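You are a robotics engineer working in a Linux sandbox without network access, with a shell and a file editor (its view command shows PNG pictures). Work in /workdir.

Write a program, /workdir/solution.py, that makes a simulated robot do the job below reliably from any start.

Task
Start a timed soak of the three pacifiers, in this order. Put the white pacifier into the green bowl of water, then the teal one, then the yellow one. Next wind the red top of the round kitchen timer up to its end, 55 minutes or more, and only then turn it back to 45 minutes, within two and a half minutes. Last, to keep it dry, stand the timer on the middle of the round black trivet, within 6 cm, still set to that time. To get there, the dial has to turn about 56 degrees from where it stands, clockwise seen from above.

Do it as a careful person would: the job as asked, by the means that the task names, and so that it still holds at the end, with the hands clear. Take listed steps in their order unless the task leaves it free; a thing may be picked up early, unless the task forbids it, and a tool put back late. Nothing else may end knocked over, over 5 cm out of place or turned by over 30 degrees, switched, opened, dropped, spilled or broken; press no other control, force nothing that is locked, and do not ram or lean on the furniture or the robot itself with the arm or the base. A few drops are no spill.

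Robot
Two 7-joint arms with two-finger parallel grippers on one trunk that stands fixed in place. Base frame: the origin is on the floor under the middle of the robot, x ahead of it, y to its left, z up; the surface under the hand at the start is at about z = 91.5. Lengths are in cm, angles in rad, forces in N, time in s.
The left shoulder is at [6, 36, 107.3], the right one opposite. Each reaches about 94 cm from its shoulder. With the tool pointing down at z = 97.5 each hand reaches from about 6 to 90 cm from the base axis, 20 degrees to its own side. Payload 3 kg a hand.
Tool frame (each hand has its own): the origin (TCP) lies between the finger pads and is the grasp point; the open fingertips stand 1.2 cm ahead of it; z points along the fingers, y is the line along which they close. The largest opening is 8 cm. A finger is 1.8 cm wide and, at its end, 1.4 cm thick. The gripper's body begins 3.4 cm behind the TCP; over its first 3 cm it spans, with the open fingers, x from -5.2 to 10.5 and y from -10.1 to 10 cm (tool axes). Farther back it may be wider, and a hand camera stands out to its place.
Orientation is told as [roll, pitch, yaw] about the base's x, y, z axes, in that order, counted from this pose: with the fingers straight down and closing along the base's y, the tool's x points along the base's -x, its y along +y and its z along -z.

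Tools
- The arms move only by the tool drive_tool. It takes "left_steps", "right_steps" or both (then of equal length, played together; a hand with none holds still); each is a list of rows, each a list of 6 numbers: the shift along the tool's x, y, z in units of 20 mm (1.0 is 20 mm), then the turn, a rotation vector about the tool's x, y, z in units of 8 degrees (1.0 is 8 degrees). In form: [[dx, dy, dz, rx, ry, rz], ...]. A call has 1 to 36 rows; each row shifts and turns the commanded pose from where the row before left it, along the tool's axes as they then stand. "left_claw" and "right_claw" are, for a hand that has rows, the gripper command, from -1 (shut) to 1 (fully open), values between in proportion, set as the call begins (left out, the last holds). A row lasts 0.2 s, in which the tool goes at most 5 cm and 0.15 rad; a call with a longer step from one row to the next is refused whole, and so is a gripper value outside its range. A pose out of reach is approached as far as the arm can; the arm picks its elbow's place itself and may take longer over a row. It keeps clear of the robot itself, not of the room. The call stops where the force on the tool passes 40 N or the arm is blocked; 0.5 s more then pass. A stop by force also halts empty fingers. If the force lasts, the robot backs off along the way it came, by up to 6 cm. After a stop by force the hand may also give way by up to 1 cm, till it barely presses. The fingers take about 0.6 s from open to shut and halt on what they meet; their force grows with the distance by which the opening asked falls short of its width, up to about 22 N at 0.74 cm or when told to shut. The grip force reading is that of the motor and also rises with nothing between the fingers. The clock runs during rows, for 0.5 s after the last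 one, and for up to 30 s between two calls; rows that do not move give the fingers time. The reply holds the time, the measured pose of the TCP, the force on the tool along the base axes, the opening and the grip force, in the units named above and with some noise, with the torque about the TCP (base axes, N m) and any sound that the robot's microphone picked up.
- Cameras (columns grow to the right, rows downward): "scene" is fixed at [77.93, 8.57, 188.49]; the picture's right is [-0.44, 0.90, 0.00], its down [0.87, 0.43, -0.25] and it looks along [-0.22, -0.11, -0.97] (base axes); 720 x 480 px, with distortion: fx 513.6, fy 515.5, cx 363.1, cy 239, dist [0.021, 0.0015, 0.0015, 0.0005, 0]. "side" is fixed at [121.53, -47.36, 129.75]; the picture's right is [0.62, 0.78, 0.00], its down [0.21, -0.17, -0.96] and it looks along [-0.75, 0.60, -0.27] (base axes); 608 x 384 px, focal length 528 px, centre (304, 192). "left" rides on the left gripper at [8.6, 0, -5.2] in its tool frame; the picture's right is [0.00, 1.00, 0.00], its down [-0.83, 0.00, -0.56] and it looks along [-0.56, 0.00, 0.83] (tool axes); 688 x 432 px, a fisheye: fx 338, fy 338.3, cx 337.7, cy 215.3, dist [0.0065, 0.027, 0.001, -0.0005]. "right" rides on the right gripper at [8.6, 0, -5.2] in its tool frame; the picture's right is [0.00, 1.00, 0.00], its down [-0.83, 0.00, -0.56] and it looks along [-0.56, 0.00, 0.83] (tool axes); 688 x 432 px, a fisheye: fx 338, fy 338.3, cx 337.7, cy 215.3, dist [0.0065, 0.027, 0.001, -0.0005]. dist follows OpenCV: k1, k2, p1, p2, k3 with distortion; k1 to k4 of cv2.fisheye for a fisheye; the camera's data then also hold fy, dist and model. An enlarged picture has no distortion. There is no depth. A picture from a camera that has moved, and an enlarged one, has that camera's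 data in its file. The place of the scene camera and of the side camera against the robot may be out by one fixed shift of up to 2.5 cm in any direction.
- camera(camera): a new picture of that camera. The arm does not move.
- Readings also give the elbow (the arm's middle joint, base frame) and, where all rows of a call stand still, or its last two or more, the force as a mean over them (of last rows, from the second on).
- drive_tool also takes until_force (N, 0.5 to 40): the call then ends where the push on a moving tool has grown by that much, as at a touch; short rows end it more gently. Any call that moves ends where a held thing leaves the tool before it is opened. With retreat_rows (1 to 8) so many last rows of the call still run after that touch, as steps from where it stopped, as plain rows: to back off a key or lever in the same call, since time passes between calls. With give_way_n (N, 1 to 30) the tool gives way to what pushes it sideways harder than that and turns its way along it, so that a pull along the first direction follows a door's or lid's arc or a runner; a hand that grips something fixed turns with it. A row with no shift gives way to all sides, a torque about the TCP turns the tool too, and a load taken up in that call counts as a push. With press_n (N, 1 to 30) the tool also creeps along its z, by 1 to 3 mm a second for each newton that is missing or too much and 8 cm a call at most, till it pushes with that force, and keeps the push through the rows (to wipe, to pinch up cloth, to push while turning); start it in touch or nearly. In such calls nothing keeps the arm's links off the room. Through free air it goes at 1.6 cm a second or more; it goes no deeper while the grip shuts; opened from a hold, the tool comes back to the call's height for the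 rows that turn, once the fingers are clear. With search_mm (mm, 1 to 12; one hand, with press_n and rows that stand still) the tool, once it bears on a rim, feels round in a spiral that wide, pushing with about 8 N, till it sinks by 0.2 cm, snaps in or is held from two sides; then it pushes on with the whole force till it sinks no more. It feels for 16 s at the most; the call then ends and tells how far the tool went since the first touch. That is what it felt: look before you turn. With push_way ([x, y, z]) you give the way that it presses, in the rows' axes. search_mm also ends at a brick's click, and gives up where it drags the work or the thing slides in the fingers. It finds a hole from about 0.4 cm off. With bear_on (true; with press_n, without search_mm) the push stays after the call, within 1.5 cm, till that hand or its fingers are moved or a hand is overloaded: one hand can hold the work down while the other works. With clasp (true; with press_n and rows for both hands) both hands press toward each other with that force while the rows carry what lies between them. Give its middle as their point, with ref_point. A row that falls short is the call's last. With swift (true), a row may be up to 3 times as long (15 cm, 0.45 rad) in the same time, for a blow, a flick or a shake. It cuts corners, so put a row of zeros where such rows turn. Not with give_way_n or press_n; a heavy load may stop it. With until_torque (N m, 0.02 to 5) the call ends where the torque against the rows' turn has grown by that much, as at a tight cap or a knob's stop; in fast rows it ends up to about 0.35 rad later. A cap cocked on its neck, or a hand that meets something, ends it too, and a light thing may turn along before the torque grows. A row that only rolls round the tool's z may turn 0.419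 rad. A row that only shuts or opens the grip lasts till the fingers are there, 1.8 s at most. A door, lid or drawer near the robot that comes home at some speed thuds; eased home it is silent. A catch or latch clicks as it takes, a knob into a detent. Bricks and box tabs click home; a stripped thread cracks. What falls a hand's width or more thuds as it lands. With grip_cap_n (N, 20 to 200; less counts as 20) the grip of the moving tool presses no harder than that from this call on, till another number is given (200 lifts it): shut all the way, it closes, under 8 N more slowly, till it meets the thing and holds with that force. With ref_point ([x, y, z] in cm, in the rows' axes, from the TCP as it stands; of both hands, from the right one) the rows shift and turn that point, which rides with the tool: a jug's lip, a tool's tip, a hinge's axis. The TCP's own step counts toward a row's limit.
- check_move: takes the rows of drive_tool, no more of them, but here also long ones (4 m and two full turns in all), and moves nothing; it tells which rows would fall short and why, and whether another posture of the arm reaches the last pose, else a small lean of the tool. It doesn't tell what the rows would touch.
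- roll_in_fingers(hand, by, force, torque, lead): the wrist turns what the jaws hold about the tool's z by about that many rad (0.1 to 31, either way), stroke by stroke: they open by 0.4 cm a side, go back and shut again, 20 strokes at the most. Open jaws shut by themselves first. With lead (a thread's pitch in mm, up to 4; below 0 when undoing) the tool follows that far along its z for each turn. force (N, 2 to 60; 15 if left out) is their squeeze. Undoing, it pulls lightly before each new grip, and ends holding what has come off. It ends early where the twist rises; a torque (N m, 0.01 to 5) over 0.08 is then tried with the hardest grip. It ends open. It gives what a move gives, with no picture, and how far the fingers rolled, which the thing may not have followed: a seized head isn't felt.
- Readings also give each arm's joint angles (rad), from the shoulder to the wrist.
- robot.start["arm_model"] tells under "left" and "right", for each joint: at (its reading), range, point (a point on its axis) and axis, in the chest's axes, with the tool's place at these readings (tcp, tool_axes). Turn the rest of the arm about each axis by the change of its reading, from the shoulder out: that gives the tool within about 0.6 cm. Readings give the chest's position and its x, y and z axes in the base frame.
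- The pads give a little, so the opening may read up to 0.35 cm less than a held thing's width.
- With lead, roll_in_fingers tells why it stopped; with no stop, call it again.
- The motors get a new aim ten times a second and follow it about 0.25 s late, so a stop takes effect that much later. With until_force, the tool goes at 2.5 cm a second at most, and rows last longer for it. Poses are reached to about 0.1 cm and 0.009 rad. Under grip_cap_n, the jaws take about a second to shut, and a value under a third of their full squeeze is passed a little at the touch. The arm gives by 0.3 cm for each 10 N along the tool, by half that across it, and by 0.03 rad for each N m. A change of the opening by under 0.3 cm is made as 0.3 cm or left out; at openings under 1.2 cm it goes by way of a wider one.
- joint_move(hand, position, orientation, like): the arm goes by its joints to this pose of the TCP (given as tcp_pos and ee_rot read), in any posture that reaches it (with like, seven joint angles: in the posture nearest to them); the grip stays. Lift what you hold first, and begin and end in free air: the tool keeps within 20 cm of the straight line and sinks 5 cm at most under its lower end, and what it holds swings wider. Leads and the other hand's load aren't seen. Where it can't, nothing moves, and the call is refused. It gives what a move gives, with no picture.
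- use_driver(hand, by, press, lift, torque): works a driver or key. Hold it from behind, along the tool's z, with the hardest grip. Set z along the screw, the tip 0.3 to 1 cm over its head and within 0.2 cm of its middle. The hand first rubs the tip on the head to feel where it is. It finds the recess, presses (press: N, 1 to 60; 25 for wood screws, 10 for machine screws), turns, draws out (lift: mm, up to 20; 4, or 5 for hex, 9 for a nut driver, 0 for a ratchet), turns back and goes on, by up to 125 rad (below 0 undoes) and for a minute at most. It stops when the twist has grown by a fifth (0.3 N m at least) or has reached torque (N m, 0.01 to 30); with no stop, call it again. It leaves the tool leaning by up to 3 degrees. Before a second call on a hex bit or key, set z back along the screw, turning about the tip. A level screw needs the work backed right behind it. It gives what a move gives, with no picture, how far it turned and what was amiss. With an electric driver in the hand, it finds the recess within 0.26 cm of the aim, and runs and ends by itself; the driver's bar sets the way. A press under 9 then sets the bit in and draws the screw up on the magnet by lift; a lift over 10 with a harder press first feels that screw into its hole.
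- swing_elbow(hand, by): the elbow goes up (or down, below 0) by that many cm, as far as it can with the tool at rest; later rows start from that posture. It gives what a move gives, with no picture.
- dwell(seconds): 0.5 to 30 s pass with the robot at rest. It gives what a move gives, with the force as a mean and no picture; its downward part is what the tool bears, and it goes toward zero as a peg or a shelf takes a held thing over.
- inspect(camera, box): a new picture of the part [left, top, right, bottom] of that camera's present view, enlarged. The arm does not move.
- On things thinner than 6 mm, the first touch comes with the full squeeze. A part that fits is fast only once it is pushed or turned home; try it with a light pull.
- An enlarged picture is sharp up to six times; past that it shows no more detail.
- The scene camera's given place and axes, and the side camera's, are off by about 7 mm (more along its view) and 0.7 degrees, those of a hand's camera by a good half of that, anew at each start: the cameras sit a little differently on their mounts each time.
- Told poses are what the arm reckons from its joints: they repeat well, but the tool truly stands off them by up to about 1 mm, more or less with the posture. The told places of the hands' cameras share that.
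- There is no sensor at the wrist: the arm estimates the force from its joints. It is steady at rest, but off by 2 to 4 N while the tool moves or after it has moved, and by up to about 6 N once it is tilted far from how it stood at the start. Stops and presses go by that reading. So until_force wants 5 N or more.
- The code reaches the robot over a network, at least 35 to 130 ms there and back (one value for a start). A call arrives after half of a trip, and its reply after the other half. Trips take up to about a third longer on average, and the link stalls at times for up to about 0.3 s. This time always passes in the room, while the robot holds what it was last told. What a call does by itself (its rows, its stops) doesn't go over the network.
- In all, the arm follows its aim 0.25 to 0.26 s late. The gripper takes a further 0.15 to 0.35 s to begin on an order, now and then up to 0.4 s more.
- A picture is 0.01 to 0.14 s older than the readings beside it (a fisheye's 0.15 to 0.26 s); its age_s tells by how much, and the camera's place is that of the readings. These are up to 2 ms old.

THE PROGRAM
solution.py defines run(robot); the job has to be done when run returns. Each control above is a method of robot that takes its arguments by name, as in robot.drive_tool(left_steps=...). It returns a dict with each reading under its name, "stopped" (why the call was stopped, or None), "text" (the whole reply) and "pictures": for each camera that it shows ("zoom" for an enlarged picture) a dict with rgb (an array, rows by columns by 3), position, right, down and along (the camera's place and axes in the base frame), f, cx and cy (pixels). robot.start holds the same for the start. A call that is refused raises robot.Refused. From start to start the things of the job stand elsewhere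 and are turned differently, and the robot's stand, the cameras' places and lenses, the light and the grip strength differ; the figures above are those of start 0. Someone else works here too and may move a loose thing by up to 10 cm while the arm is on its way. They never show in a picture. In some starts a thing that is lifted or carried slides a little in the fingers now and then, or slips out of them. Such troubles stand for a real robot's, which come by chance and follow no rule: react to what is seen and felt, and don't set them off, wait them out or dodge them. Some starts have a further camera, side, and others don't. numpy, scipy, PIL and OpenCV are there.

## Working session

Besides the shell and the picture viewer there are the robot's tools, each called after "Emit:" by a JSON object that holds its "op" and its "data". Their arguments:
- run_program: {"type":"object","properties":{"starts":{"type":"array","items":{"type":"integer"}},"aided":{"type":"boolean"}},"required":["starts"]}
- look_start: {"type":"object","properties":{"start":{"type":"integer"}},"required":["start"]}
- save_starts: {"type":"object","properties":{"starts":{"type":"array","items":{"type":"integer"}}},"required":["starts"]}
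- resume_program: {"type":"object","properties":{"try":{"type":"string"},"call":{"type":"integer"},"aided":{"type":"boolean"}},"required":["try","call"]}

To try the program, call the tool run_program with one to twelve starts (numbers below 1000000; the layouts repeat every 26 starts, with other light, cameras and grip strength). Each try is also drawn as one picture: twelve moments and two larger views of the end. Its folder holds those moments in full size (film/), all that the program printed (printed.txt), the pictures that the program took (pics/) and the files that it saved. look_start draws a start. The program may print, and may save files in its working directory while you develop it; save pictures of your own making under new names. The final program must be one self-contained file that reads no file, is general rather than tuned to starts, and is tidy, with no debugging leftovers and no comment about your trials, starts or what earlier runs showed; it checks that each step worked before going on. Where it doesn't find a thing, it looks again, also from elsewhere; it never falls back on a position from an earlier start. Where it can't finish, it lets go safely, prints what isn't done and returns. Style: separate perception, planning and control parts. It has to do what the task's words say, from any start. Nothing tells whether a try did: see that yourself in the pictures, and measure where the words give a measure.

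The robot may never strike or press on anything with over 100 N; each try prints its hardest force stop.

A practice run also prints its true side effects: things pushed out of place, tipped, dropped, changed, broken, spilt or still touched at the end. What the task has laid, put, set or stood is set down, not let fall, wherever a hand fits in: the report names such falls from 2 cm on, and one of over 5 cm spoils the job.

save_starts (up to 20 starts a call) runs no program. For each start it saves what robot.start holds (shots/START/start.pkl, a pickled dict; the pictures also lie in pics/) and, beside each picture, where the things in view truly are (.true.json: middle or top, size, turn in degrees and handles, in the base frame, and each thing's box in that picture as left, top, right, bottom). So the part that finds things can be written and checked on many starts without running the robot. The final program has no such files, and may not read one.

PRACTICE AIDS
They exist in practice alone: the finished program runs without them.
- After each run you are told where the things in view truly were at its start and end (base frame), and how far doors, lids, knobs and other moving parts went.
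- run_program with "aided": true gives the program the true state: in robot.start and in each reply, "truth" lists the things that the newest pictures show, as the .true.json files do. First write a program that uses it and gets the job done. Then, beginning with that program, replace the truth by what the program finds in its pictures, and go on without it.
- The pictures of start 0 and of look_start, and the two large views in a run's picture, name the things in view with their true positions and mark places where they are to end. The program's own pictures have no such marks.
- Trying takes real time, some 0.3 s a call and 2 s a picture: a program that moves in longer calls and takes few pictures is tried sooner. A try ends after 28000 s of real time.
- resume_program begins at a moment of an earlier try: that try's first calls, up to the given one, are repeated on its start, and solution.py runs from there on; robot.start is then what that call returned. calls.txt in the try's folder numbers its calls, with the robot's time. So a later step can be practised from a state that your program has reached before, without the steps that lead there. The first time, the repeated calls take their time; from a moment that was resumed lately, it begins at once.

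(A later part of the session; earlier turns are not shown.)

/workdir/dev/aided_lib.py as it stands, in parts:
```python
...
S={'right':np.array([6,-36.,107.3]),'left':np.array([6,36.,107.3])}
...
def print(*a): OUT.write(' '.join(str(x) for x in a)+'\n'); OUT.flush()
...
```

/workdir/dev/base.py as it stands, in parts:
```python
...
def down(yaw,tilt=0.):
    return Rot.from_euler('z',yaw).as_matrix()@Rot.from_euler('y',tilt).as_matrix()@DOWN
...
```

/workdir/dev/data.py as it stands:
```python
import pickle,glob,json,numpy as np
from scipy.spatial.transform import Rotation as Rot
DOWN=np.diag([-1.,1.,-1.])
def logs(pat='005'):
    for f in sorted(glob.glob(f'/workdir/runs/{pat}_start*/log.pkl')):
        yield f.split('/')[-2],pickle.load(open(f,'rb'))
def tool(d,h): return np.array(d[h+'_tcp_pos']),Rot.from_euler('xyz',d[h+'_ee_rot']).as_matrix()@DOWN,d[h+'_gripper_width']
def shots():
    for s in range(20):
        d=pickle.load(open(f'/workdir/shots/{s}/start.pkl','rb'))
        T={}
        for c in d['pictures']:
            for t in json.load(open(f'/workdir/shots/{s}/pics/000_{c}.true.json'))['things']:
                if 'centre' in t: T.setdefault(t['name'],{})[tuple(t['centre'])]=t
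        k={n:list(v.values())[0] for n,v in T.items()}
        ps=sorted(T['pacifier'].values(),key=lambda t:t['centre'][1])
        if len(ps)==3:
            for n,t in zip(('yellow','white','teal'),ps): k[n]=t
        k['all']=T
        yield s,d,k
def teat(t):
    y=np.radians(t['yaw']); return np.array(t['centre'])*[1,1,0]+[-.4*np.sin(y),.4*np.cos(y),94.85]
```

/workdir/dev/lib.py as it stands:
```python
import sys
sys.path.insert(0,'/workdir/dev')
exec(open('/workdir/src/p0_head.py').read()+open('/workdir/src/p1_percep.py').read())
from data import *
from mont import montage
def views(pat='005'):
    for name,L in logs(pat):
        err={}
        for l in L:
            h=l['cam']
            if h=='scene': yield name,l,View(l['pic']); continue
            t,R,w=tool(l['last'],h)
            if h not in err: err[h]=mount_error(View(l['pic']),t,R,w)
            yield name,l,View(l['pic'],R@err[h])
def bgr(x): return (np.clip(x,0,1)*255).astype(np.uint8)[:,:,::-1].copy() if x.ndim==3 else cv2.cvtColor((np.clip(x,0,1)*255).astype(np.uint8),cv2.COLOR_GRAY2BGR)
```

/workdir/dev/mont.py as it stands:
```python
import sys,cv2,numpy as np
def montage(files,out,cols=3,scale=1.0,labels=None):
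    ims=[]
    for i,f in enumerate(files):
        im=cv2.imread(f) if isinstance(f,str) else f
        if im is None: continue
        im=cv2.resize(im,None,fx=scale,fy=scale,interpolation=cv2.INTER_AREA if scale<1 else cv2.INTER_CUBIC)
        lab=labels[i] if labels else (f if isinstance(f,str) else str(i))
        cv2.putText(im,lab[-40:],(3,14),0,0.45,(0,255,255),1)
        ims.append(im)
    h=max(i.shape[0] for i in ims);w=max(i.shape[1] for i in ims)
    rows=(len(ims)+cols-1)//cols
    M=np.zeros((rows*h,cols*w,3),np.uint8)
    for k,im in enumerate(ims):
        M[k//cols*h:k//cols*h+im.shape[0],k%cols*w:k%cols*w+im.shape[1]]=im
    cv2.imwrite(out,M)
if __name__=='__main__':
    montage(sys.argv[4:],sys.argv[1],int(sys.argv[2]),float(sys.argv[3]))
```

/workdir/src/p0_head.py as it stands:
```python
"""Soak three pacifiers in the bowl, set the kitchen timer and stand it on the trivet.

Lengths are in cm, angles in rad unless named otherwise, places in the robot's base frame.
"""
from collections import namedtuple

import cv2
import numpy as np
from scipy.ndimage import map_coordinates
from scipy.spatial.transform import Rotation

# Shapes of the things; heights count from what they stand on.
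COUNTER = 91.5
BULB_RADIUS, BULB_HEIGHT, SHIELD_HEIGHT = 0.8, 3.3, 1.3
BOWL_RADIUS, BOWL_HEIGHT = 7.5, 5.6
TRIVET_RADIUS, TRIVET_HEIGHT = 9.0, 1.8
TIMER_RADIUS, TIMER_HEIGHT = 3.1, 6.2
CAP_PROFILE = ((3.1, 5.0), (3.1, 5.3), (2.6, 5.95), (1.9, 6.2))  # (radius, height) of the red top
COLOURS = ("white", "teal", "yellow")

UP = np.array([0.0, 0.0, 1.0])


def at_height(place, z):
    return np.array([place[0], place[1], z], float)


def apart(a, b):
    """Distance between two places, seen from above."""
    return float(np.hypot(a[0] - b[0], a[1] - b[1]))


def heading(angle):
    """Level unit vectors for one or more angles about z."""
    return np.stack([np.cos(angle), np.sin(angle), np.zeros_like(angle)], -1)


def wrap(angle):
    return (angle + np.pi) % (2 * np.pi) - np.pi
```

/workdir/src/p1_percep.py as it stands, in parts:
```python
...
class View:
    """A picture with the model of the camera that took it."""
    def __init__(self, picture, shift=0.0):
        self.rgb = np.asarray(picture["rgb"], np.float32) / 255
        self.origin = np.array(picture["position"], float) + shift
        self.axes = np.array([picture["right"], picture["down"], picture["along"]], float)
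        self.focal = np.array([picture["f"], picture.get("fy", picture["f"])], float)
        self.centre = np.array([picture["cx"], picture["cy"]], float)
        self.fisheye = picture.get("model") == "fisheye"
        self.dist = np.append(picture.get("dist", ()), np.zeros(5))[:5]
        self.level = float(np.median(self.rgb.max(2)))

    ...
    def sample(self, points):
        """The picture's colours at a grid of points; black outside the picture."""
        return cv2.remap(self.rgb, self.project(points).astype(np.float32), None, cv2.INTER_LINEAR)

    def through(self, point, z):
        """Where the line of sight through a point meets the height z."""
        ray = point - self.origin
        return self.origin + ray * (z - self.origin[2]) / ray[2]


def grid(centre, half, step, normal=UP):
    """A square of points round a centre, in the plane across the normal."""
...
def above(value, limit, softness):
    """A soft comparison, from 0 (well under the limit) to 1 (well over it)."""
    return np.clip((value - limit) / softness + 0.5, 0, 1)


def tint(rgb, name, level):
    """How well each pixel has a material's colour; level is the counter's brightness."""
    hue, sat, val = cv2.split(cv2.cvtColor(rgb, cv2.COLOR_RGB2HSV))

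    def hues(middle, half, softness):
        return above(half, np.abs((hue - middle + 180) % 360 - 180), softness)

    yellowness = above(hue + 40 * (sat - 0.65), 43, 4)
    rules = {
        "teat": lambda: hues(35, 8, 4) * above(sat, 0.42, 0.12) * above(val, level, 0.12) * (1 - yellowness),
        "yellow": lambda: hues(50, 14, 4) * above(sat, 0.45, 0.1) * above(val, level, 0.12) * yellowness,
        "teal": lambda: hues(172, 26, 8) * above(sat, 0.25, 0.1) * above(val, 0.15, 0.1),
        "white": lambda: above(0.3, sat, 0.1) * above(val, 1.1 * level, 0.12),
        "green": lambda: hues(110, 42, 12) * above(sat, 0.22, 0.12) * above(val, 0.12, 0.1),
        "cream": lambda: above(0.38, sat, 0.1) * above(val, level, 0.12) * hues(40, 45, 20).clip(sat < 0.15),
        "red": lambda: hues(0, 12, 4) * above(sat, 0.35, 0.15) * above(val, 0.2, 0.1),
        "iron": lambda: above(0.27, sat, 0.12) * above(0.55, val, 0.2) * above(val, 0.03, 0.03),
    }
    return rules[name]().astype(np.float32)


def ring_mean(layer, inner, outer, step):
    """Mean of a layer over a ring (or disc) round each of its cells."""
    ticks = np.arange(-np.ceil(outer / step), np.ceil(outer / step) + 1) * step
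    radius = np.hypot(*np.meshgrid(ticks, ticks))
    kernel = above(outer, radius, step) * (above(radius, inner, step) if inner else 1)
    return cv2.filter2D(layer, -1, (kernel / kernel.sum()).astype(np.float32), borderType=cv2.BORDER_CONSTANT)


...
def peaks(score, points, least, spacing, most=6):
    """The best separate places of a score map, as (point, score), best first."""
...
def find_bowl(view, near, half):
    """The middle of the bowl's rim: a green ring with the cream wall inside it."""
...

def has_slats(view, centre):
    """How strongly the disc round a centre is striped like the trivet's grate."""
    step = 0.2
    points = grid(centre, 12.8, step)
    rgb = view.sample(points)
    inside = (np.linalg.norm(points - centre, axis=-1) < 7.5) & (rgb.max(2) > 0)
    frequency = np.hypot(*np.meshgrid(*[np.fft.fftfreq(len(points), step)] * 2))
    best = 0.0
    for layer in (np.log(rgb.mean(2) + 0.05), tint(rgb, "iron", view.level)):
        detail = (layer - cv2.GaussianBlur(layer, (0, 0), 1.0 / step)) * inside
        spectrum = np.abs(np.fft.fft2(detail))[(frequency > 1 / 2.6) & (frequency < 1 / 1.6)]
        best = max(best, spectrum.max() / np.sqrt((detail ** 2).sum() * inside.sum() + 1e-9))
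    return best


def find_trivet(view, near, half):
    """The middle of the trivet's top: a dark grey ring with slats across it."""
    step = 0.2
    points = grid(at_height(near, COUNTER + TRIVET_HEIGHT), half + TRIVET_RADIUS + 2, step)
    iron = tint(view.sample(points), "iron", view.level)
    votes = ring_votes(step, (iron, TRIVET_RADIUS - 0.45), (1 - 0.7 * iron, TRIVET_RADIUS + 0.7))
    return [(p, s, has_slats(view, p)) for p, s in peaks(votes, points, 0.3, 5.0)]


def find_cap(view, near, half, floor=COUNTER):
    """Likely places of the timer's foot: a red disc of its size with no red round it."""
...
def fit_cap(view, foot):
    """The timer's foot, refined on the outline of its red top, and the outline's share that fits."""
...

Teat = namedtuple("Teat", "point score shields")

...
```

View /workdir/dev/m1.png

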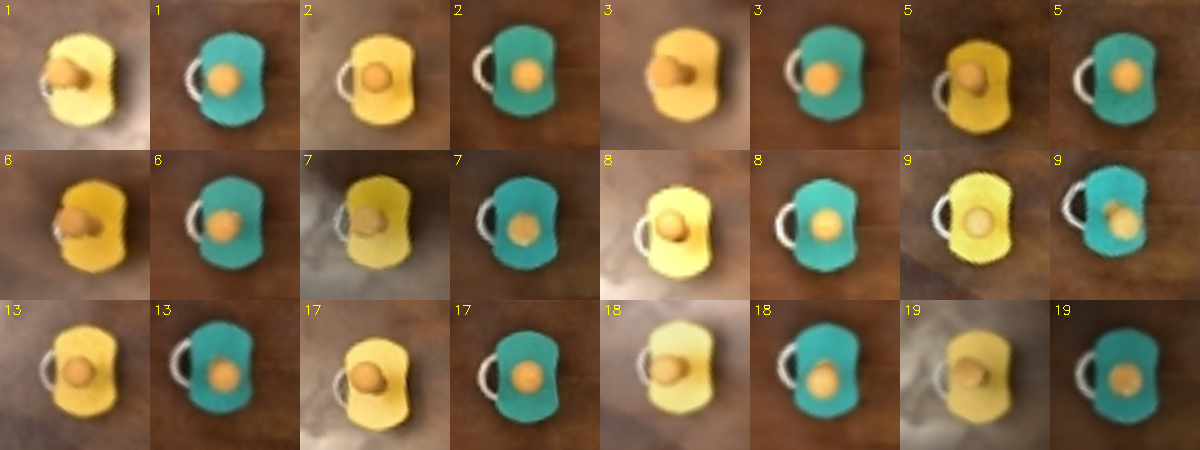

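```bash
cd /workdir/src; python3 - <<'E'
s=open('p1_percep.py').read()
a=s.index('Teat = namedtuple')
s=s[:a]+'''Sighting = namedtuple("Sighting", "bulb shield score sharpness")


def find_pacifiers(view, colour, points, step):
    """Pacifiers of one colour on a grid of points, best first: a round orange bulb with its shield by it."""
    rgb = view.sample(points)
    shields = {name: tint(rgb, name, view.level) for name in COLOURS}
    teat = tint(rgb, "teat", view.level)
    if colour == "yellow":
        # Glare and tinted light shift both hues, but the teat stays redder than its shield.
        hue = cv2.cvtColor(rgb, cv2.COLOR_RGB2HSV)[..., 0]
        warm = np.maximum(teat, shields["yellow"])
        usual = ring_mean(hue * warm, 0, 3.0, step) / (ring_mean(warm, 0, 3.0, step) + 1e-3)
        teat = warm * above(np.maximum(usual - 2.5, 37), hue, 3)
    bulb = (ring_mean(teat, 0, 0.9 * BULB_RADIUS, step)
            - ring_mean(teat, 1.15 * BULB_RADIUS, 1.7 * BULB_RADIUS, step))
    area = {name: ring_mean(layer, 1.0, 3.2, step) * np.pi * (3.2 ** 2 - 1) for name, layer in shields.items()}
    body = np.maximum(teat, shields[colour])
    if colour == "white":
        score = ((bulb - ring_mean(teat, 2.4, 3.4, step)) * above(area["white"], 1.5, 2.0)
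                 * above(1.5, area["teal"], 1.0) * above(2.5, area["yellow"], 1.5))
    else:
        alone = ring_mean(body, 0, 2.0, step) - 2 * ring_mean(body, 3.8, 4.8, step)
        score = (0.6 * bulb + 0.4 * alone) * above(area[colour], 1.2, 1.6)
    found = []
    for point, value in peaks(score, points, 0.3, 3.0, 3):
        distance = np.linalg.norm(points - point, axis=-1)
        centre, sharpness = (peaks(bulb * (distance < 1.5), points, 0.05, 1.0, 1) or [(point, 0.0)])[0]
        weight = shields[colour] * (1 - teat) * (distance < 3.6) + 1e-9
        found.append(Sighting(centre, np.tensordot(weight, points, 2) / weight.sum(), value, sharpness))
    return found


'''
s=s.replace('''    yellowness = above(hue + 40 * (sat - 0.65), 43, 4)
''','')
s=s.replace('''hues(35, 8, 4) * above(sat, 0.42, 0.12) * above(val, level, 0.12) * (1 - yellowness),''','''hues(40, 12, 4) * above(sat, 0.38, 0.12) * above(val, level, 0.12),''')
s=s.replace('''hues(50, 14, 4) * above(sat, 0.45, 0.1) * above(val, level, 0.12) * yellowness,''','''hues(52, 13, 4) * above(sat, 0.33, 0.1) * above(val, level, 0.12),''')
s=s.replace('''    return [(p, s, has_slats(view, p)) for p, s in peaks(votes, points, 0.3, 5.0)]''','''    return [(point, score) for point, score in peaks(votes, points, 0.25, 9.0) if slatted(view, point) > 0.25]''').replace('def has_slats','def slatted')
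open('p1_percep.py','w').write(s)
E
cd ../dev; cat > t7.py <<'E'
from lib import *
C=np.array([72,0,0.])
def test(v,k,tag):
    out=[]
    for c in COLOURS:
        if c not in k: continue
        r=find_pacifiers(v,c,grid(at_height(C,94.8),36,.15),.15)
        out.append(c[0]+':'+' '.join(('*' if apart(t.bulb,teat(k[c]))<3.7 else str(t.bulb[:2].astype(int)))+f'{t.score:.2f}' for t in r))
    print(tag,' | '.join(out))
for s,d,k in shots(): test(View(d['pictures']['scene']),k,s)
E={}
for name,l,v in views():
    if l['tag']=='survey' and name not in E: E[name]=1; test(v,l['known'],name)
    if l['cam']=='right' and l['tag'].split()[-1] in('hover10','hover4','at'):
        c=l['tag'].split()[0]; P=teat(l['known'][c]); Q=P+[.7,-.5,0]; n=(v.origin-Q)/np.linalg.norm(v.origin-Q)
        r=find_pacifiers(v,c,grid(Q,6,.06,n),.06)
        E.setdefault(l['tag'],[]).append(np.r_[(v.through(r[0].bulb,94.8)-P)[:2],r[0].score,r[0].sharpness,len(r)] if r else np.full(5,np.nan))
np.set_printoptions(suppress=True,precision=2)
for k,e in E.items():
    if not isinstance(e,int): e=np.array(e); print(k,'mean',e.mean(0),'sd',e.std(0)[:2],'min',e.min(0)[2:4])
E
python3 t7.py
```

```text
0 w:*0.88 | t:*0.89 | y:*0.73
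1 w:*0.89 | t:*0.87 | y:*0.74
2 w:*0.93 [ 43 -27]0.36 [81  8]0.33 | t:*0.88 | y:*0.82
3 w:*0.79 | t:*0.86 | y:*0.71
4 w:*0.96 [36 30]0.30 | t:*0.88 | y:*0.89
5 w:*0.90 | t:*0.89 | y:*0.86
6 w:*0.87 | t:*0.88 | y:*0.71
7 w:*0.97 [85 26]0.33 | t:*0.85 | y:*0.87
8 w:*0.96 | t:*0.85 | y:*0.74
9 w:*0.93 | t:*0.74 | y:*0.88
10 w:*0.98 | t:*0.87 | y:*0.93
11 w:*0.96 [ 41 -18]0.51 [47 -8]0.31 | t:*0.85 | y:*0.94 [107  13]0.39
12 w:*0.99 | t:*0.90 | y:*0.74
13 w:*0.99 | t:*0.90 | y:*0.88
14 w:*0.92 [ 44 -19]0.44 | t:*0.82 | y:*0.81
15 w:*0.61 | t:*0.83 | y:*0.74
16 w:*0.87 | t:*0.89 | y:*0.80
17 w:*0.94 | t:*0.92 | y:*0.85
18 w:*0.94 | t:*0.88 | y:*0.79
19 w:*0.97 [55 18]0.36 | t:*0.88 | y:*0.82
005_start1 w:*0.99 | t: | y:*0.76
005_start13 w:*0.98 [ 44 -30]0.47 | t:*0.65 | y:*0.78
005_start15 w:*0.92 | t:*0.69 | y:*0.82
005_start16 w:*0.98 | t:*0.36 | y:*0.74
005_start19 w:*0.93 [54 26]0.47 | t:*0.70 | y:*0.79
005_start3 w:*0.98 [57 -5]0.48 [52 -1]0.32 | t: | y:*0.88
005_start5 w:*0.98 [ 44 -31]0.49 | t:*0.70 | y:*0.81
005_start6 w:*0.96 [51 -3]0.33 [43  2]0.33 | t:*0.73 | y:*0.73
white hover10 mean [-0.05 -0.02  0.93  0.93  1.  ] sd [0.09 0.11] min [0.9 0.9]
white hover4 mean [-0.2  -0.14  0.85  0.85  2.  ] sd [0.08 0.12] min [0.77 0.77]
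white at mean [ 0.1  -1.85  0.82  0.82  1.88] sd [0.49 3.07] min [0.61 0.62]
teal hover10 mean [ 0.02 -0.04  0.84  0.98  1.  ] sd [0.07 0.1 ] min [0.79 0.94]
teal hover4 mean [-0.11 -0.08  0.78  0.92  1.  ] sd [0.11 0.11] min [0.73 0.87]
teal at mean [-0.12 -0.11  0.72  0.89  1.  ] sd [0.09 0.08] min [0.71 0.86]
yellow hover10 mean [0.05 0.   0.82 0.92 1.  ] sd [0.09 0.07] min [0.72 0.78]
yellow hover4 mean [-0.15 -0.    0.68  0.81  1.  ] sd [0.19 0.09] min [0.6  0.69]
yellow at mean [-0.12 -0.05  0.66  0.83  1.  ] sd [0.19 0.04] min [0.55 0.67]
```

```bash
cd /workdir/dev; cat > t9.py <<'E'
from lib import *
ims=[];labs=[]
for name,l,v in views():
    if l['tag'] in('white hover4','white at') and len(ims)<8:
        c='white'; P=teat(l['known'][c]); Q=P+[.7,-.5,0]; n=(v.origin-Q)/np.linalg.norm(v.origin-Q); g=grid(Q,6,.06,n)
        r=find_pacifiers(v,c,g,.06); im=bgr(v.sample(g)); t=bgr(tint(v.sample(g),'teat',v.level))
        for s in r:
            i,j=np.unravel_index(np.linalg.norm(g-s.bulb,axis=-1).argmin(),g.shape[:2]); cv2.circle(im,(int(j),int(i)),13,(255,0,0),1)
        ims+= [np.vstack([im,t])]; labs.append(' '.join(f'{s.score:.2f}' for s in r))
montage(ims,'m1.png',8,1,labs)
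E
python3 t9.py
```

```text
(no output)
```

View /workdir/dev/m1.png

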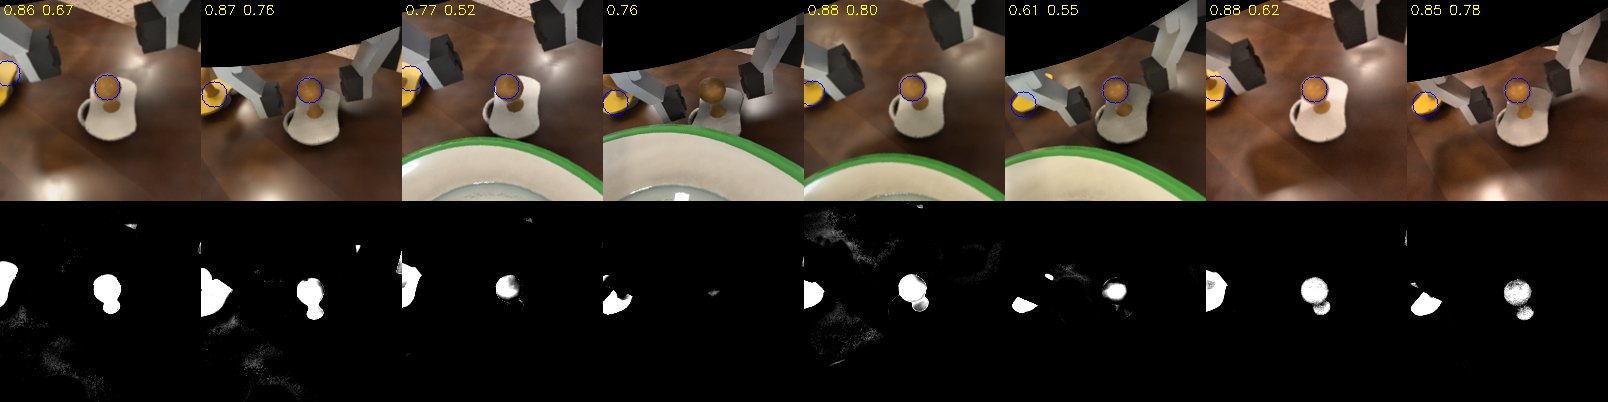

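```bash
cd /workdir/src; python3 - <<'E'
s=open('p1_percep.py').read()
s=s.replace("self.level = float(np.median(self.rgb.max(2)))","self.level = 1.2 * float(np.percentile(self.rgb.max(2), 25))")
s=s.replace('''        "teat": lambda: hues(40, 12, 4) * above(sat, 0.38, 0.12) * above(val, level, 0.12),''','''        "teat": lambda: (hues(40, 12, 4) * above(sat, 0.38, 0.12) * above(val, level, 0.12)
                         * (1 - above(hue, 40, 3) * above(sat, 0.72, 0.08))),''')
open('p1_percep.py','w').write(s)
E
cd ../dev; python3 t7.py | cut -c1-150; cat > t10.py <<'E'
from lib import *
np.set_printoptions(suppress=True,precision=2)
E={};ims=[];labs=[]
for pat in('005','007'):
  for name,l,v in views(pat):
    k=l['known']
    if l['cam']=='scene': continue
    tag=l['tag']; t,R,w=tool(l['last'],l['cam'])
    if tag.split()[-1] in('bowl','down','placed') and 'timer' not in tag:
        r=find_bowl(v,t,14); E.setdefault('bowl '+tag.split()[-1],[]).append(np.r_[(r[0][0]-k['cereal bowl']['centre'])[:2],r[0][1]] if r else [np.nan]*3)
    if tag in('timer hover11','timer trivet','timer end','timer lifted'):
        r=find_trivet(v,np.array(k['trivet']['centre'])+[3,-4,0],14); E.setdefault('triv '+tag,[]).append(np.r_[(r[0][0]-k['trivet']['centre'])[:2],r[0][1],slatted(v,r[0][0])] if r else [np.nan]*4)
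    if 'timer' in tag or pat=='007':
        T=np.array(k['kitchen timer']['centre']); fl=k['kitchen timer']['foot_top_z'][0]
        r=find_cap(v,T+[2,3,0],12,fl)
        if r:
            p,s=fit_cap(v,r[0][0]); E.setdefault('cap '+tag,[]).append(np.r_[(p-T)[:2],s,r[0][1],apart(r[0][0],T)])
            if tag.split()[-1] in('pre','post','on') and name.endswith('1'):
                az=np.arctan2(*(v.origin-p)[[1,0]])+np.radians(np.arange(-70,70,.25)); z=np.arange(5.6,1.8,-.02)
                ims.append(bgr(v.sample(p+3.1*heading(az)[None]+z[:,None,None]*UP))); labs.append(f"{k['dial']['now']} z{t[2]:.1f}")
        else: E.setdefault('cap '+tag,[]).append([np.nan]*5)
for k,e in E.items():
    e=np.array(e); print(k,len(e),'miss',np.isnan(e[:,0]).sum(),'mean',np.nanmean(e,0),'sd',np.nanstd(e,0)[:2],'min',np.nanmin(e,0)[2:])
montage(ims[:12],'m1.png',3,1,labs)
E
python3 t10.py 2>&1 | grep -v Warn
```

```text
0 w:*0.88 | t:*0.88 | y:*0.72
1 w:*0.86 | t:*0.87 | y:*0.75
2 w:*0.92 [ 43 -27]0.35 [81  8]0.33 | t:*0.88 | y:*0.82
3 w:*0.77 | t:*0.86 | y:*0.71
4 w:*0.96 [36 30]0.30 | t:*0.87 | y:*0.90
5 w:*0.89 | t:*0.86 | y:*0.83
6 w:*0.82 | t:*0.88 | y:*0.71
7 w:*0.97 [85 26]0.39 [101   8]0.31 | t:*0.84 | y:*0.87
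8 w:*0.96 | t:*0.85 | y:*0.74
9 w:*0.92 [78 18]0.33 | t:*0.72 | y:*0.88
10 w:*0.98 | t:*0.86 | y:*0.94
11 w:*0.95 [ 41 -18]0.52 [47 -8]0.33 | t:*0.84 | y:*0.94 [107  13]0.37
12 w:*0.99 | t:*0.88 | y:*0.76
13 w:*0.99 | t:*0.90 | y:*0.88
14 w:*0.92 [ 44 -19]0.44 | t:*0.82 | y:*0.82
15 w:*0.59 | t:*0.83 | y:*0.74
16 w:*0.85 | t:*0.89 | y:*0.83
17 w:*0.94 | t:*0.92 | y:*0.85
18 w:*0.94 | t:*0.88 | y:*0.78
19 w:*0.97 [55 18]0.35 | t:*0.86 | y:*0.81
005_start1 w:*0.99 | t: | y:*0.76
005_start13 w:*0.98 [ 44 -30]0.47 [59 -7]0.35 | t:*0.65 | y:*0.78
005_start15 w:*0.91 | t:*0.67 | y:*0.82
005_start16 w:*0.98 | t:*0.36 | y:*0.74
005_start19 w:*0.92 [54 26]0.48 | t:*0.70 | y:*0.79
005_start3 w:*0.98 [57 -5]0.48 [52 -1]0.32 | t: | y:*0.88
005_start5 w:*0.98 [ 44 -31]0.49 [59 -7]0.37 | t:*0.69 | y:*0.81
005_start6 w:*0.96 [51 -3]0.33 [43  2]0.33 | t:*0.73 | y:*0.73
white hover10 mean [-0.05 -0.01  0.93  0.93  1.  ] sd [0.09 0.11] min [0.9 0.9]
white hover4 mean [-0.31 -1.08  0.87  0.87  1.75] sd [0.33 2.5 ] min [0.84 0.85]
white at mean [-0.18 -0.09  0.82  0.82  1.38] sd [0.05 0.04] min [0.57 0.57]
teal hover10 mean [ 0.02 -0.04  0.84  0.98  1.  ] sd [0.07 0.1 ] min [0.79 0.94]
teal hover4 mean [-0.11 -0.09  0.78  0.92  1.  ] sd [0.11 0.11] min [0.73 0.87]
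teal at mean [-0.12 -0.11  0.72  0.89  1.  ] sd [0.09 0.09] min [0.7  0.86]
yellow hover10 mean [0.05 0.   0.82 0.92 1.  ] sd [0.09 0.07] min [0.73 0.78]
yellow hover4 mean [-0.15 -0.    0.69  0.82  1.  ] sd [0.19 0.09] min [0.6 0.7]
yellow at mean [-0.1  -0.05  0.66  0.83  1.  ] sd [0.2  0.04] min [0.55 0.67]
bowl bowl 24 miss 0 mean [ 0.03 -0.    0.81] sd [0.07 0.13] min [0.62]
bowl down 24 miss 0 mean [-0.   -0.03  0.56] sd [0.06 0.08] min [0.41]
bowl placed 24 miss 0 mean [ 0.03 -0.01  0.84] sd [0.07 0.08] min [0.59]
triv timer hover11 8 miss 0 mean [-0.   -0.19  1.    0.61] sd [0.11 0.18] min [0.98 0.59]
cap timer hover11 8 miss 0 mean [ 0.1  -0.05  0.97  1.    0.17] sd [0.12 0.08] min [0.95 1.   0.06]
cap timer hover4 8 miss 0 mean [0.09 0.04 0.99 1.   0.13] sd [0.07 0.06] min [0.93 0.99 0.05]
cap timer at 8 miss 0 mean [ 0.02 -0.    0.85  0.96  0.27] sd [0.07 0.05] min [0.75 0.87 0.12]
cap timer pre 16 miss 0 mean [ 0.05 -0.01  0.8   0.91  0.48] sd [0.1  0.08] min [0.72 0.79 0.09]
cap timer post 16 miss 0 mean [0.05 0.02 0.8  0.9  0.53] sd [0.08 0.08] min [0.71 0.78 0.11]
cap timer read 8 miss 0 mean [0.03 0.   0.61 0.83 1.06] sd [0.05 0.08] min [0.53 0.78 0.68]
triv timer lifted 8 miss 5 mean [ -6.41 -11.62   0.38   0.27] sd [5.28 7.89] min [0.33 0.25]
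cap timer lifted 8 miss 0 mean [0.06 0.04 0.59 0.82 1.1 ] sd [0.09 0.14] min [0.51 0.79 0.84]
triv timer trivet 8 miss 0 mean [0.03 0.03 0.72 0.46] sd [0.07 0.09] min [0.67 0.44]
cap timer trivet 8 miss 0 mean [0.07 0.05 0.62 0.9  0.84] sd [0.08 0.14] min [0.53 0.83 0.46]
cap timer placed 8 miss 0 mean [0.03 0.03 0.62 0.85 1.  ] sd [0.09 0.1 ] min [0.55 0.79 0.82]
triv timer end 8 miss 0 mean [ 0.01 -0.09  0.98  0.44] sd [0.11 0.05] min [0.93 0.38]
cap timer end 8 miss 0 mean [0.05 0.03 0.97 1.   0.2 ] sd [0.08 0.07] min [0.92 1.   0.11]
cap pre 28 miss 0 mean [0.03 0.06 0.85 0.93 0.5 ] sd [0.34 0.25] min [0.19 0.48 0.2 ]
cap post 28 miss 0 mean [0.02 0.06 0.85 0.93 0.51] sd [0.34 0.25] min [0.19 0.47 0.18]
cap on 12 miss 0 mean [-0.05  0.    0.84  0.96  0.39] sd [0.06 0.07] min [0.71 0.88 0.18]
```

View /workdir/dev/m1.png

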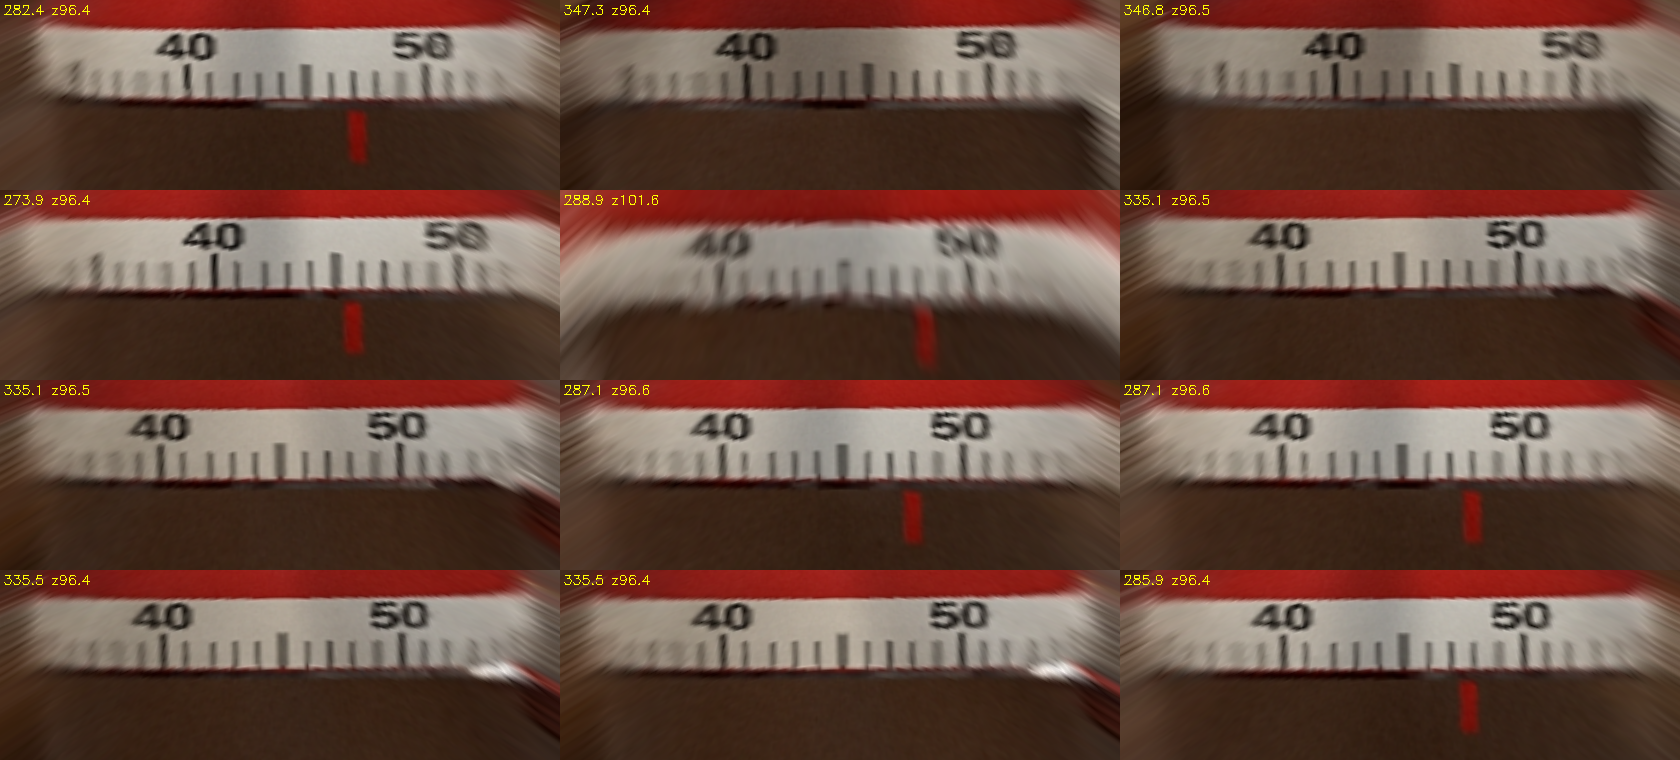

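```bash
cd /workdir/src; python3 - <<'E'
s=open('p1_percep.py').read()
s=s.replace("if slatted(view, point) > 0.25]","if slatted(view, point) > 0.33]")
s+='''def bowl_holds(view, bowl, colour):
    """Whether a pacifier of that colour shows in the bowl; the white one is told by its teat."""
    step = 0.1
    points = grid(bowl, BOWL_RADIUS, step)
    rgb = view.sample(points)
    layer = tint(rgb, "teat" if colour == "white" else colour, view.level)
    if colour != "teal":
        hue, sat, _ = cv2.split(cv2.cvtColor(rgb, cv2.COLOR_RGB2HSV))
        layer *= (sat > 0.5) & ((hue > 40) | (colour == "white"))
    return float(layer[np.linalg.norm(points - bowl, axis=-1) < BOWL_RADIUS - 0.9].sum() * step ** 2)


SCALE_STEP, SCALE_RISE, SCALE_TOP = 0.5, 0.025, 5.0  # degrees a column, cm a row, the band's upper edge


def scale_pattern():
    """The ink on the dial's band, unrolled counter-clockwise from zero, from its upper edge down."""
    fine = 4
    sheet = np.zeros((round(1.5 / SCALE_RISE) * fine, round(360 / SCALE_STEP) * fine), np.float32)
    degree, cm = fine / SCALE_STEP, fine / SCALE_RISE
    for minute in range(60):
        length, half = (0.66, 1.0) if minute % 5 == 0 else (0.5, 0.5)
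        columns = np.arange(round((6 * minute - half) * degree), round((6 * minute + half) * degree))
        sheet[round((1.38 - length) * cm):round(1.38 * cm), columns] = 0.7
        if minute % 10 == 0:
            text = str(minute)
            for index, digit in enumerate(text):
                glyph = cv2.putText(np.zeros((120, 100), np.uint8), digit, (5, 105), cv2.FONT_HERSHEY_SIMPLEX, 4, 255, 15)
                x, y, w, h = cv2.boundingRect(glyph)
                size = (round(7.0 * degree * w / 70), round(0.54 * cm))
                left = round((6 * minute + 7.4 * (index + 0.5 - len(text) / 2)) * degree - size[0] / 2)
                top = round(0.08 * cm)
                sheet[top:top + size[1], np.arange(left, left + size[0])] = cv2.resize(glyph[y:y + h, x:x + w], size) / 255
    sheet = cv2.resize(sheet, None, fx=1 / fine, fy=1 / fine, interpolation=cv2.INTER_AREA)
    return cv2.GaussianBlur(sheet, (0, 0), 0.9)


Dial = namedtuple("Dial", "minutes mark")


def read_dial(view, foot):
    """The minutes at the base's red mark and the way the mark faces; either is None where it isn't seen."""
    facing = np.arctan2(*(view.origin - foot)[1::-1])
    angles = facing + np.radians(np.arange(-50, 50, SCALE_STEP))

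    def unroll(heights):
        return view.sample(foot + TIMER_RADIUS * heading(angles) + heights[..., None] * UP)

    heights = SCALE_TOP + np.arange(0.6, -0.6, -SCALE_RISE)
    green = cv2.GaussianBlur(np.log(unroll(heights[:, None])[..., 1] + 0.05), (0, 0), 2)
    edge = heights[np.gradient(green, axis=0).argmax(0)]
    middle = np.abs(angles - facing) < np.radians(42)
    top = np.polyval(np.polyfit(angles[middle] - facing, edge[middle], 2), angles - facing)

    red, green = unroll(top - np.arange(1.8, 2.5, SCALE_RISE)[:, None]).mean(0).T[:2]
    redness = np.convolve((red - green) / (red + green + 0.03), np.ones(5) / 5, "same")
    peak = redness.argmax()
    flanks = redness[np.clip([peak - 12, peak + 12], 0, len(angles) - 1)]
    if redness[peak] - flanks.max() < 0.15:
        return Dial(None, None)
    weight = np.maximum(redness - (redness[peak] + flanks.max()) / 2, 0) * (np.abs(np.arange(len(angles)) - peak) < 8)
    mark = float(weight @ angles / weight.sum())

    grey = unroll(top - np.arange(0.12, 1.3, SCALE_RISE)[:, None]).mean(2)[:, middle]
    paper = cv2.GaussianBlur(cv2.dilate(grey, np.ones((15, 21))), (0, 0), 5)
    ink = np.clip(1 - grey / (paper + 1e-3), 0, 0.7)
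    pattern = scale_pattern()
    match = cv2.matchTemplate(np.hstack([pattern, pattern]), ink, cv2.TM_CCOEFF_NORMED).max(0)[:pattern.shape[1]]
    degrees = np.arange(len(match)) * SCALE_STEP
    best = match.argmax()
    rival = match[np.abs((degrees - degrees[best] + 180) % 360 - 180) > 10].max()
    DEBUG.append((match[best], match[best] - rival, redness[peak] - flanks.max(), ink, np.hstack([pattern, pattern])[:, best:best + ink.shape[1]]))
    if match[best] < 0.4 or match[best] - rival < 0.01:
        return Dial(None, mark)
    return Dial(float((degrees[best] + np.degrees(mark - angles[middle][0])) % 360 / 6), mark)


'''
open('p1_percep.py','w').write(s)
E
cd ../dev; cat > t11.py <<'E'
import lib
from lib import *
np.set_printoptions(suppress=True,precision=2)
lib.DEBUG=D=[];ims=[];labs=[];R=[];H={}
for pat in('005','006','007'):
  for name,l,v in views(pat):
    k=l['known'];tag=l['tag']
    if l['cam']=='scene': continue
    if tag.endswith('placed') and 'timer' not in tag:
        b=find_bowl(v,k['cereal bowl']['centre'],5)[0][0]
        H.setdefault(tag,[]).append([bowl_holds(v,b,c) for c in COLOURS])
    if tag=='white hover10': 
        b=find_bowl(v,k['cereal bowl']['centre'],5)
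        if b: H.setdefault(tag,[]).append([bowl_holds(v,b[0][0],c) for c in COLOURS])
    if 'timer' in tag or pat!='005':
        T=np.array(k['kitchen timer']['centre']); fl=k['kitchen timer']['foot_top_z'][0]
        p,s=fit_cap(v,at_height(T,fl)); n=len(D); d=read_dial(v,p)
        off=np.degrees(wrap(np.radians(k['kitchen timer']['yaw']-90)-np.arctan2(*(v.origin-p)[1::-1])))
        e=None if d.minutes is None else d.minutes*6-k['dial']['now']
        R.append((name,tag,off,d.mark is not None,e)+(D[-1][:3] if len(D)>n else (0,0,0)))
        if len(D)>n and (e is None or abs(e)>2.5 or len(ims)<3): ims.append(bgr(np.vstack([D[-1][3]/.7,D[-1][4]]))); labs.append(''); print(R[-1][:2],round(off),e and round(e,1),np.array(R[-1][5:]))
ok=[r for r in R if r[4] is not None and abs(r[4])<2.5]
print(len(R),len(ok),'err',np.mean([r[4] for r in ok]),np.std([r[4] for r in ok]),'pct',np.percentile([r[5:] for r in ok],[0,10,50],axis=0))
print('mark missed',[(r[1],round(r[2])) for r in R if not r[3] and abs(r[2])<42])
for k,v in H.items(): print(k,np.min(v,0),np.max(v,0))
montage(ims[:20],'m1.png',5,2,labs)
E
python3 t11.py
```

```text
('005_start1', 'timer pre') 18 0.3 [0.86 0.07 0.5 ]
('005_start1', 'timer read') 15 0.5 [0.9  0.18 0.5 ]
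('005_start1', 'timer post') 17 0.3 [0.89 0.06 0.5 ]
('005_start13', 'timer end') 6 None [0.29 0.01 0.28]
('005_start15', 'timer end') 18 None [0.4  0.   0.34]
('005_start16', 'timer end') 10 None [0.45 0.   0.37]
('005_start19', 'timer end') 6 None [0.39 0.01 0.37]
('005_start3', 'timer end') 14 None [0.41 0.   0.33]
('005_start6', 'timer end') 29 None [0.35 0.   0.23]
('007_start13', 'pre') 15 None [0.67 0.01 0.36]
('007_start13', 'post') 28 -179.8 [0.73 0.02 0.46]
('007_start13', 'pre') 28 -179.9 [0.73 0.01 0.47]
('007_start13', 'post') 25 -179.9 [0.73 0.02 0.48]
('007_start13', 'pre') 25 -179.8 [0.73 0.02 0.48]
('007_start13', 'post') 24 -180.1 [0.76 0.02 0.45]
('007_start13', 'pre') 24 -180.0 [0.74 0.02 0.46]
('007_start13', 'post') 24 -180.1 [0.76 0.02 0.47]
('007_start13', 'pre') 24 -180.1 [0.76 0.02 0.47]
('007_start13', 'on') 22 None [0.71 0.   0.4 ]
('007_start13', 'post') 21 None [0.72 0.01 0.42]
('007_start13', 'pre') 21 None [0.72 0.   0.42]
('007_start13', 'on') 23 None [0.69 0.01 0.42]
('007_start13', 'post') 24 -179.8 [0.64 0.01 0.43]
('007_start13', 'pre') 24 -179.9 [0.64 0.01 0.42]
('007_start13', 'on') 24 -180.2 [0.6  0.03 0.43]
('007_start13', 'post') 23 -179.9 [0.61 0.03 0.44]
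220 112 err 0.19435939422533924 0.4385741710704376 pct [[0.54 0.02 0.15]
 [0.77 0.04 0.46]
 [0.87 0.07 0.49]]
mark missed []
white placed [1.79 0.   0.  ] [2.35 0.   0.  ]
teal placed [3.5  0.55 0.  ] [4.77 5.64 0.01]
yellow placed [7.08 1.18 0.18] [13.45  5.05  6.61]
white hover10 [0. 0. 0.] [0. 0. 0.]
```

View /workdir/dev/m1.png

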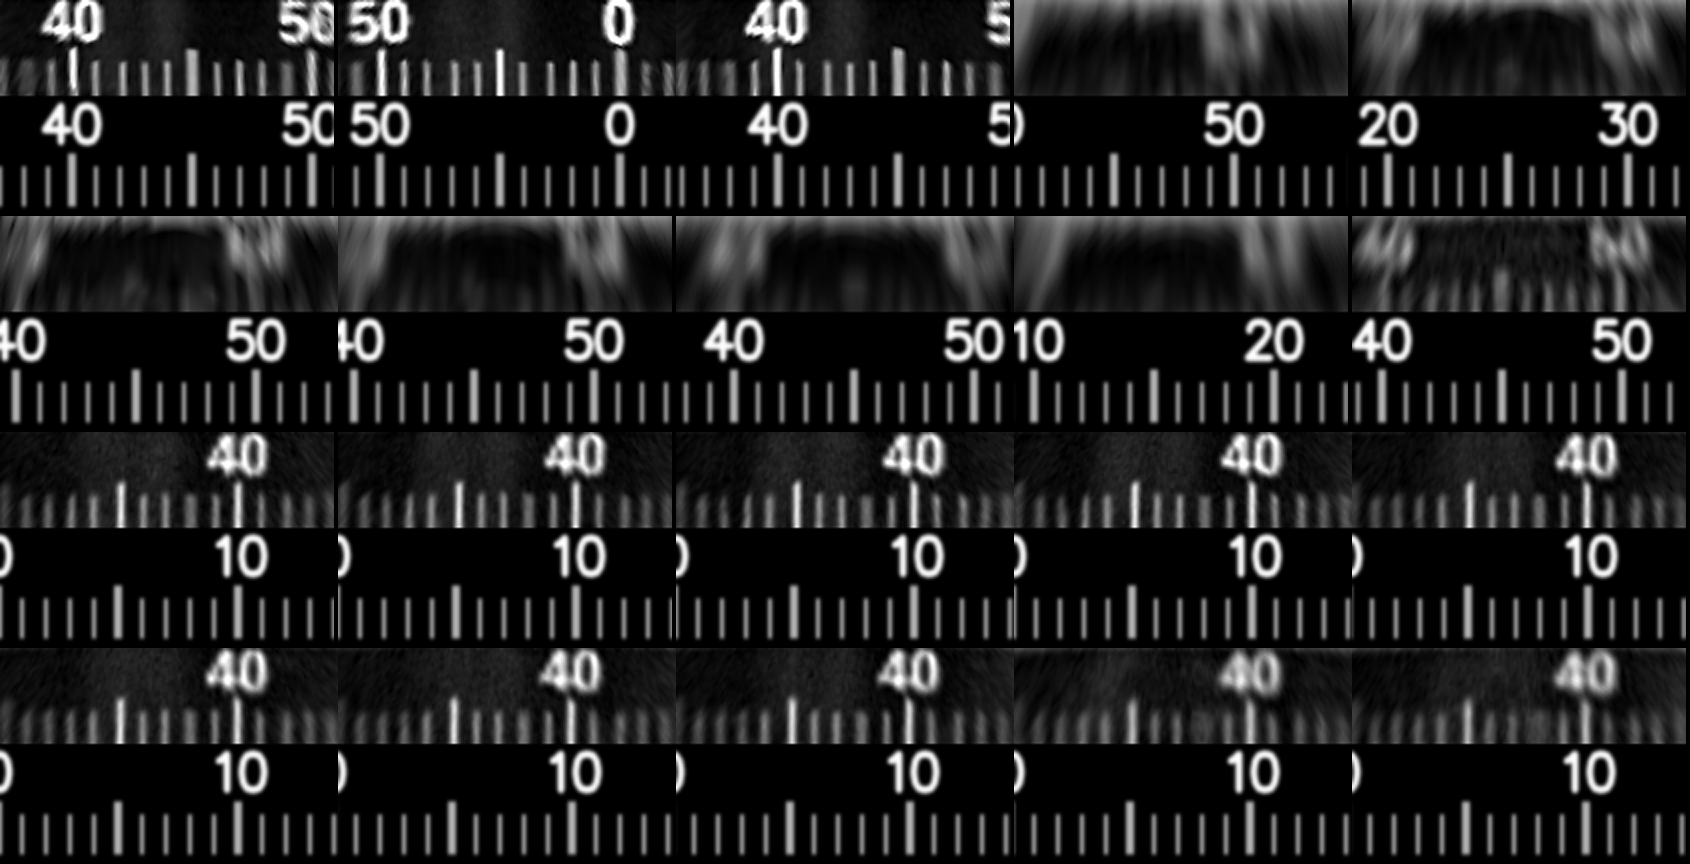

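```bash
cd /workdir/src; python3 - <<'E'
s=open('p1_percep.py').read()
s=s.replace("np.arange(0.12, 1.3, SCALE_RISE)","np.arange(0.08, 1.3, SCALE_RISE)")
s=s.replace("(sat > 0.5) & ((hue > 40)","(sat > 0.42) & ((hue > 40)")
open('p1_percep.py','w').write(s)
E
cd ../dev; cat > t12.py <<'E'
import lib
from lib import *
lib.DEBUG=D=[];S=[]
for pat in('005','006','007'):
  for name,l,v in views(pat):
    k=l['known'];tag=l['tag']
    if l['cam']=='scene' or not('timer' in tag or pat!='005') or 'end' in tag or 'hover' in tag: continue
    T=np.array(k['kitchen timer']['centre']); fl=k['kitchen timer']['foot_top_z'][0]
    p,s=fit_cap(v,at_height(T,fl)); n=len(D); d=read_dial(v,p)
    if len(D)>n:
        facing=np.arctan2(*(v.origin-p)[1::-1]); S.append((D[-1][3],(k['dial']['now']-np.degrees(wrap(d.mark-facing))-41.5)%360))
pickle.dump(S,open('ink.pkl','wb'))
acc=np.zeros((S[0][0].shape[0],720));cnt=np.zeros(720)
for ink,a in S:
    i=(int(round(a*2))+np.arange(ink.shape[1]))%720; w=np.hanning(ink.shape[1])**2; acc[:,i]+=ink*w; cnt[i]+=w
m=np.roll(acc/(cnt+1e-9),-400,1)[:,:400]; P=np.roll(scale_pattern(),-400,1)[:,:400]
montage([bgr(np.vstack([m/.7,P]))],'m1.png',1,4,[''])
E
python3 t12.py
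```

```text
(no output)
```

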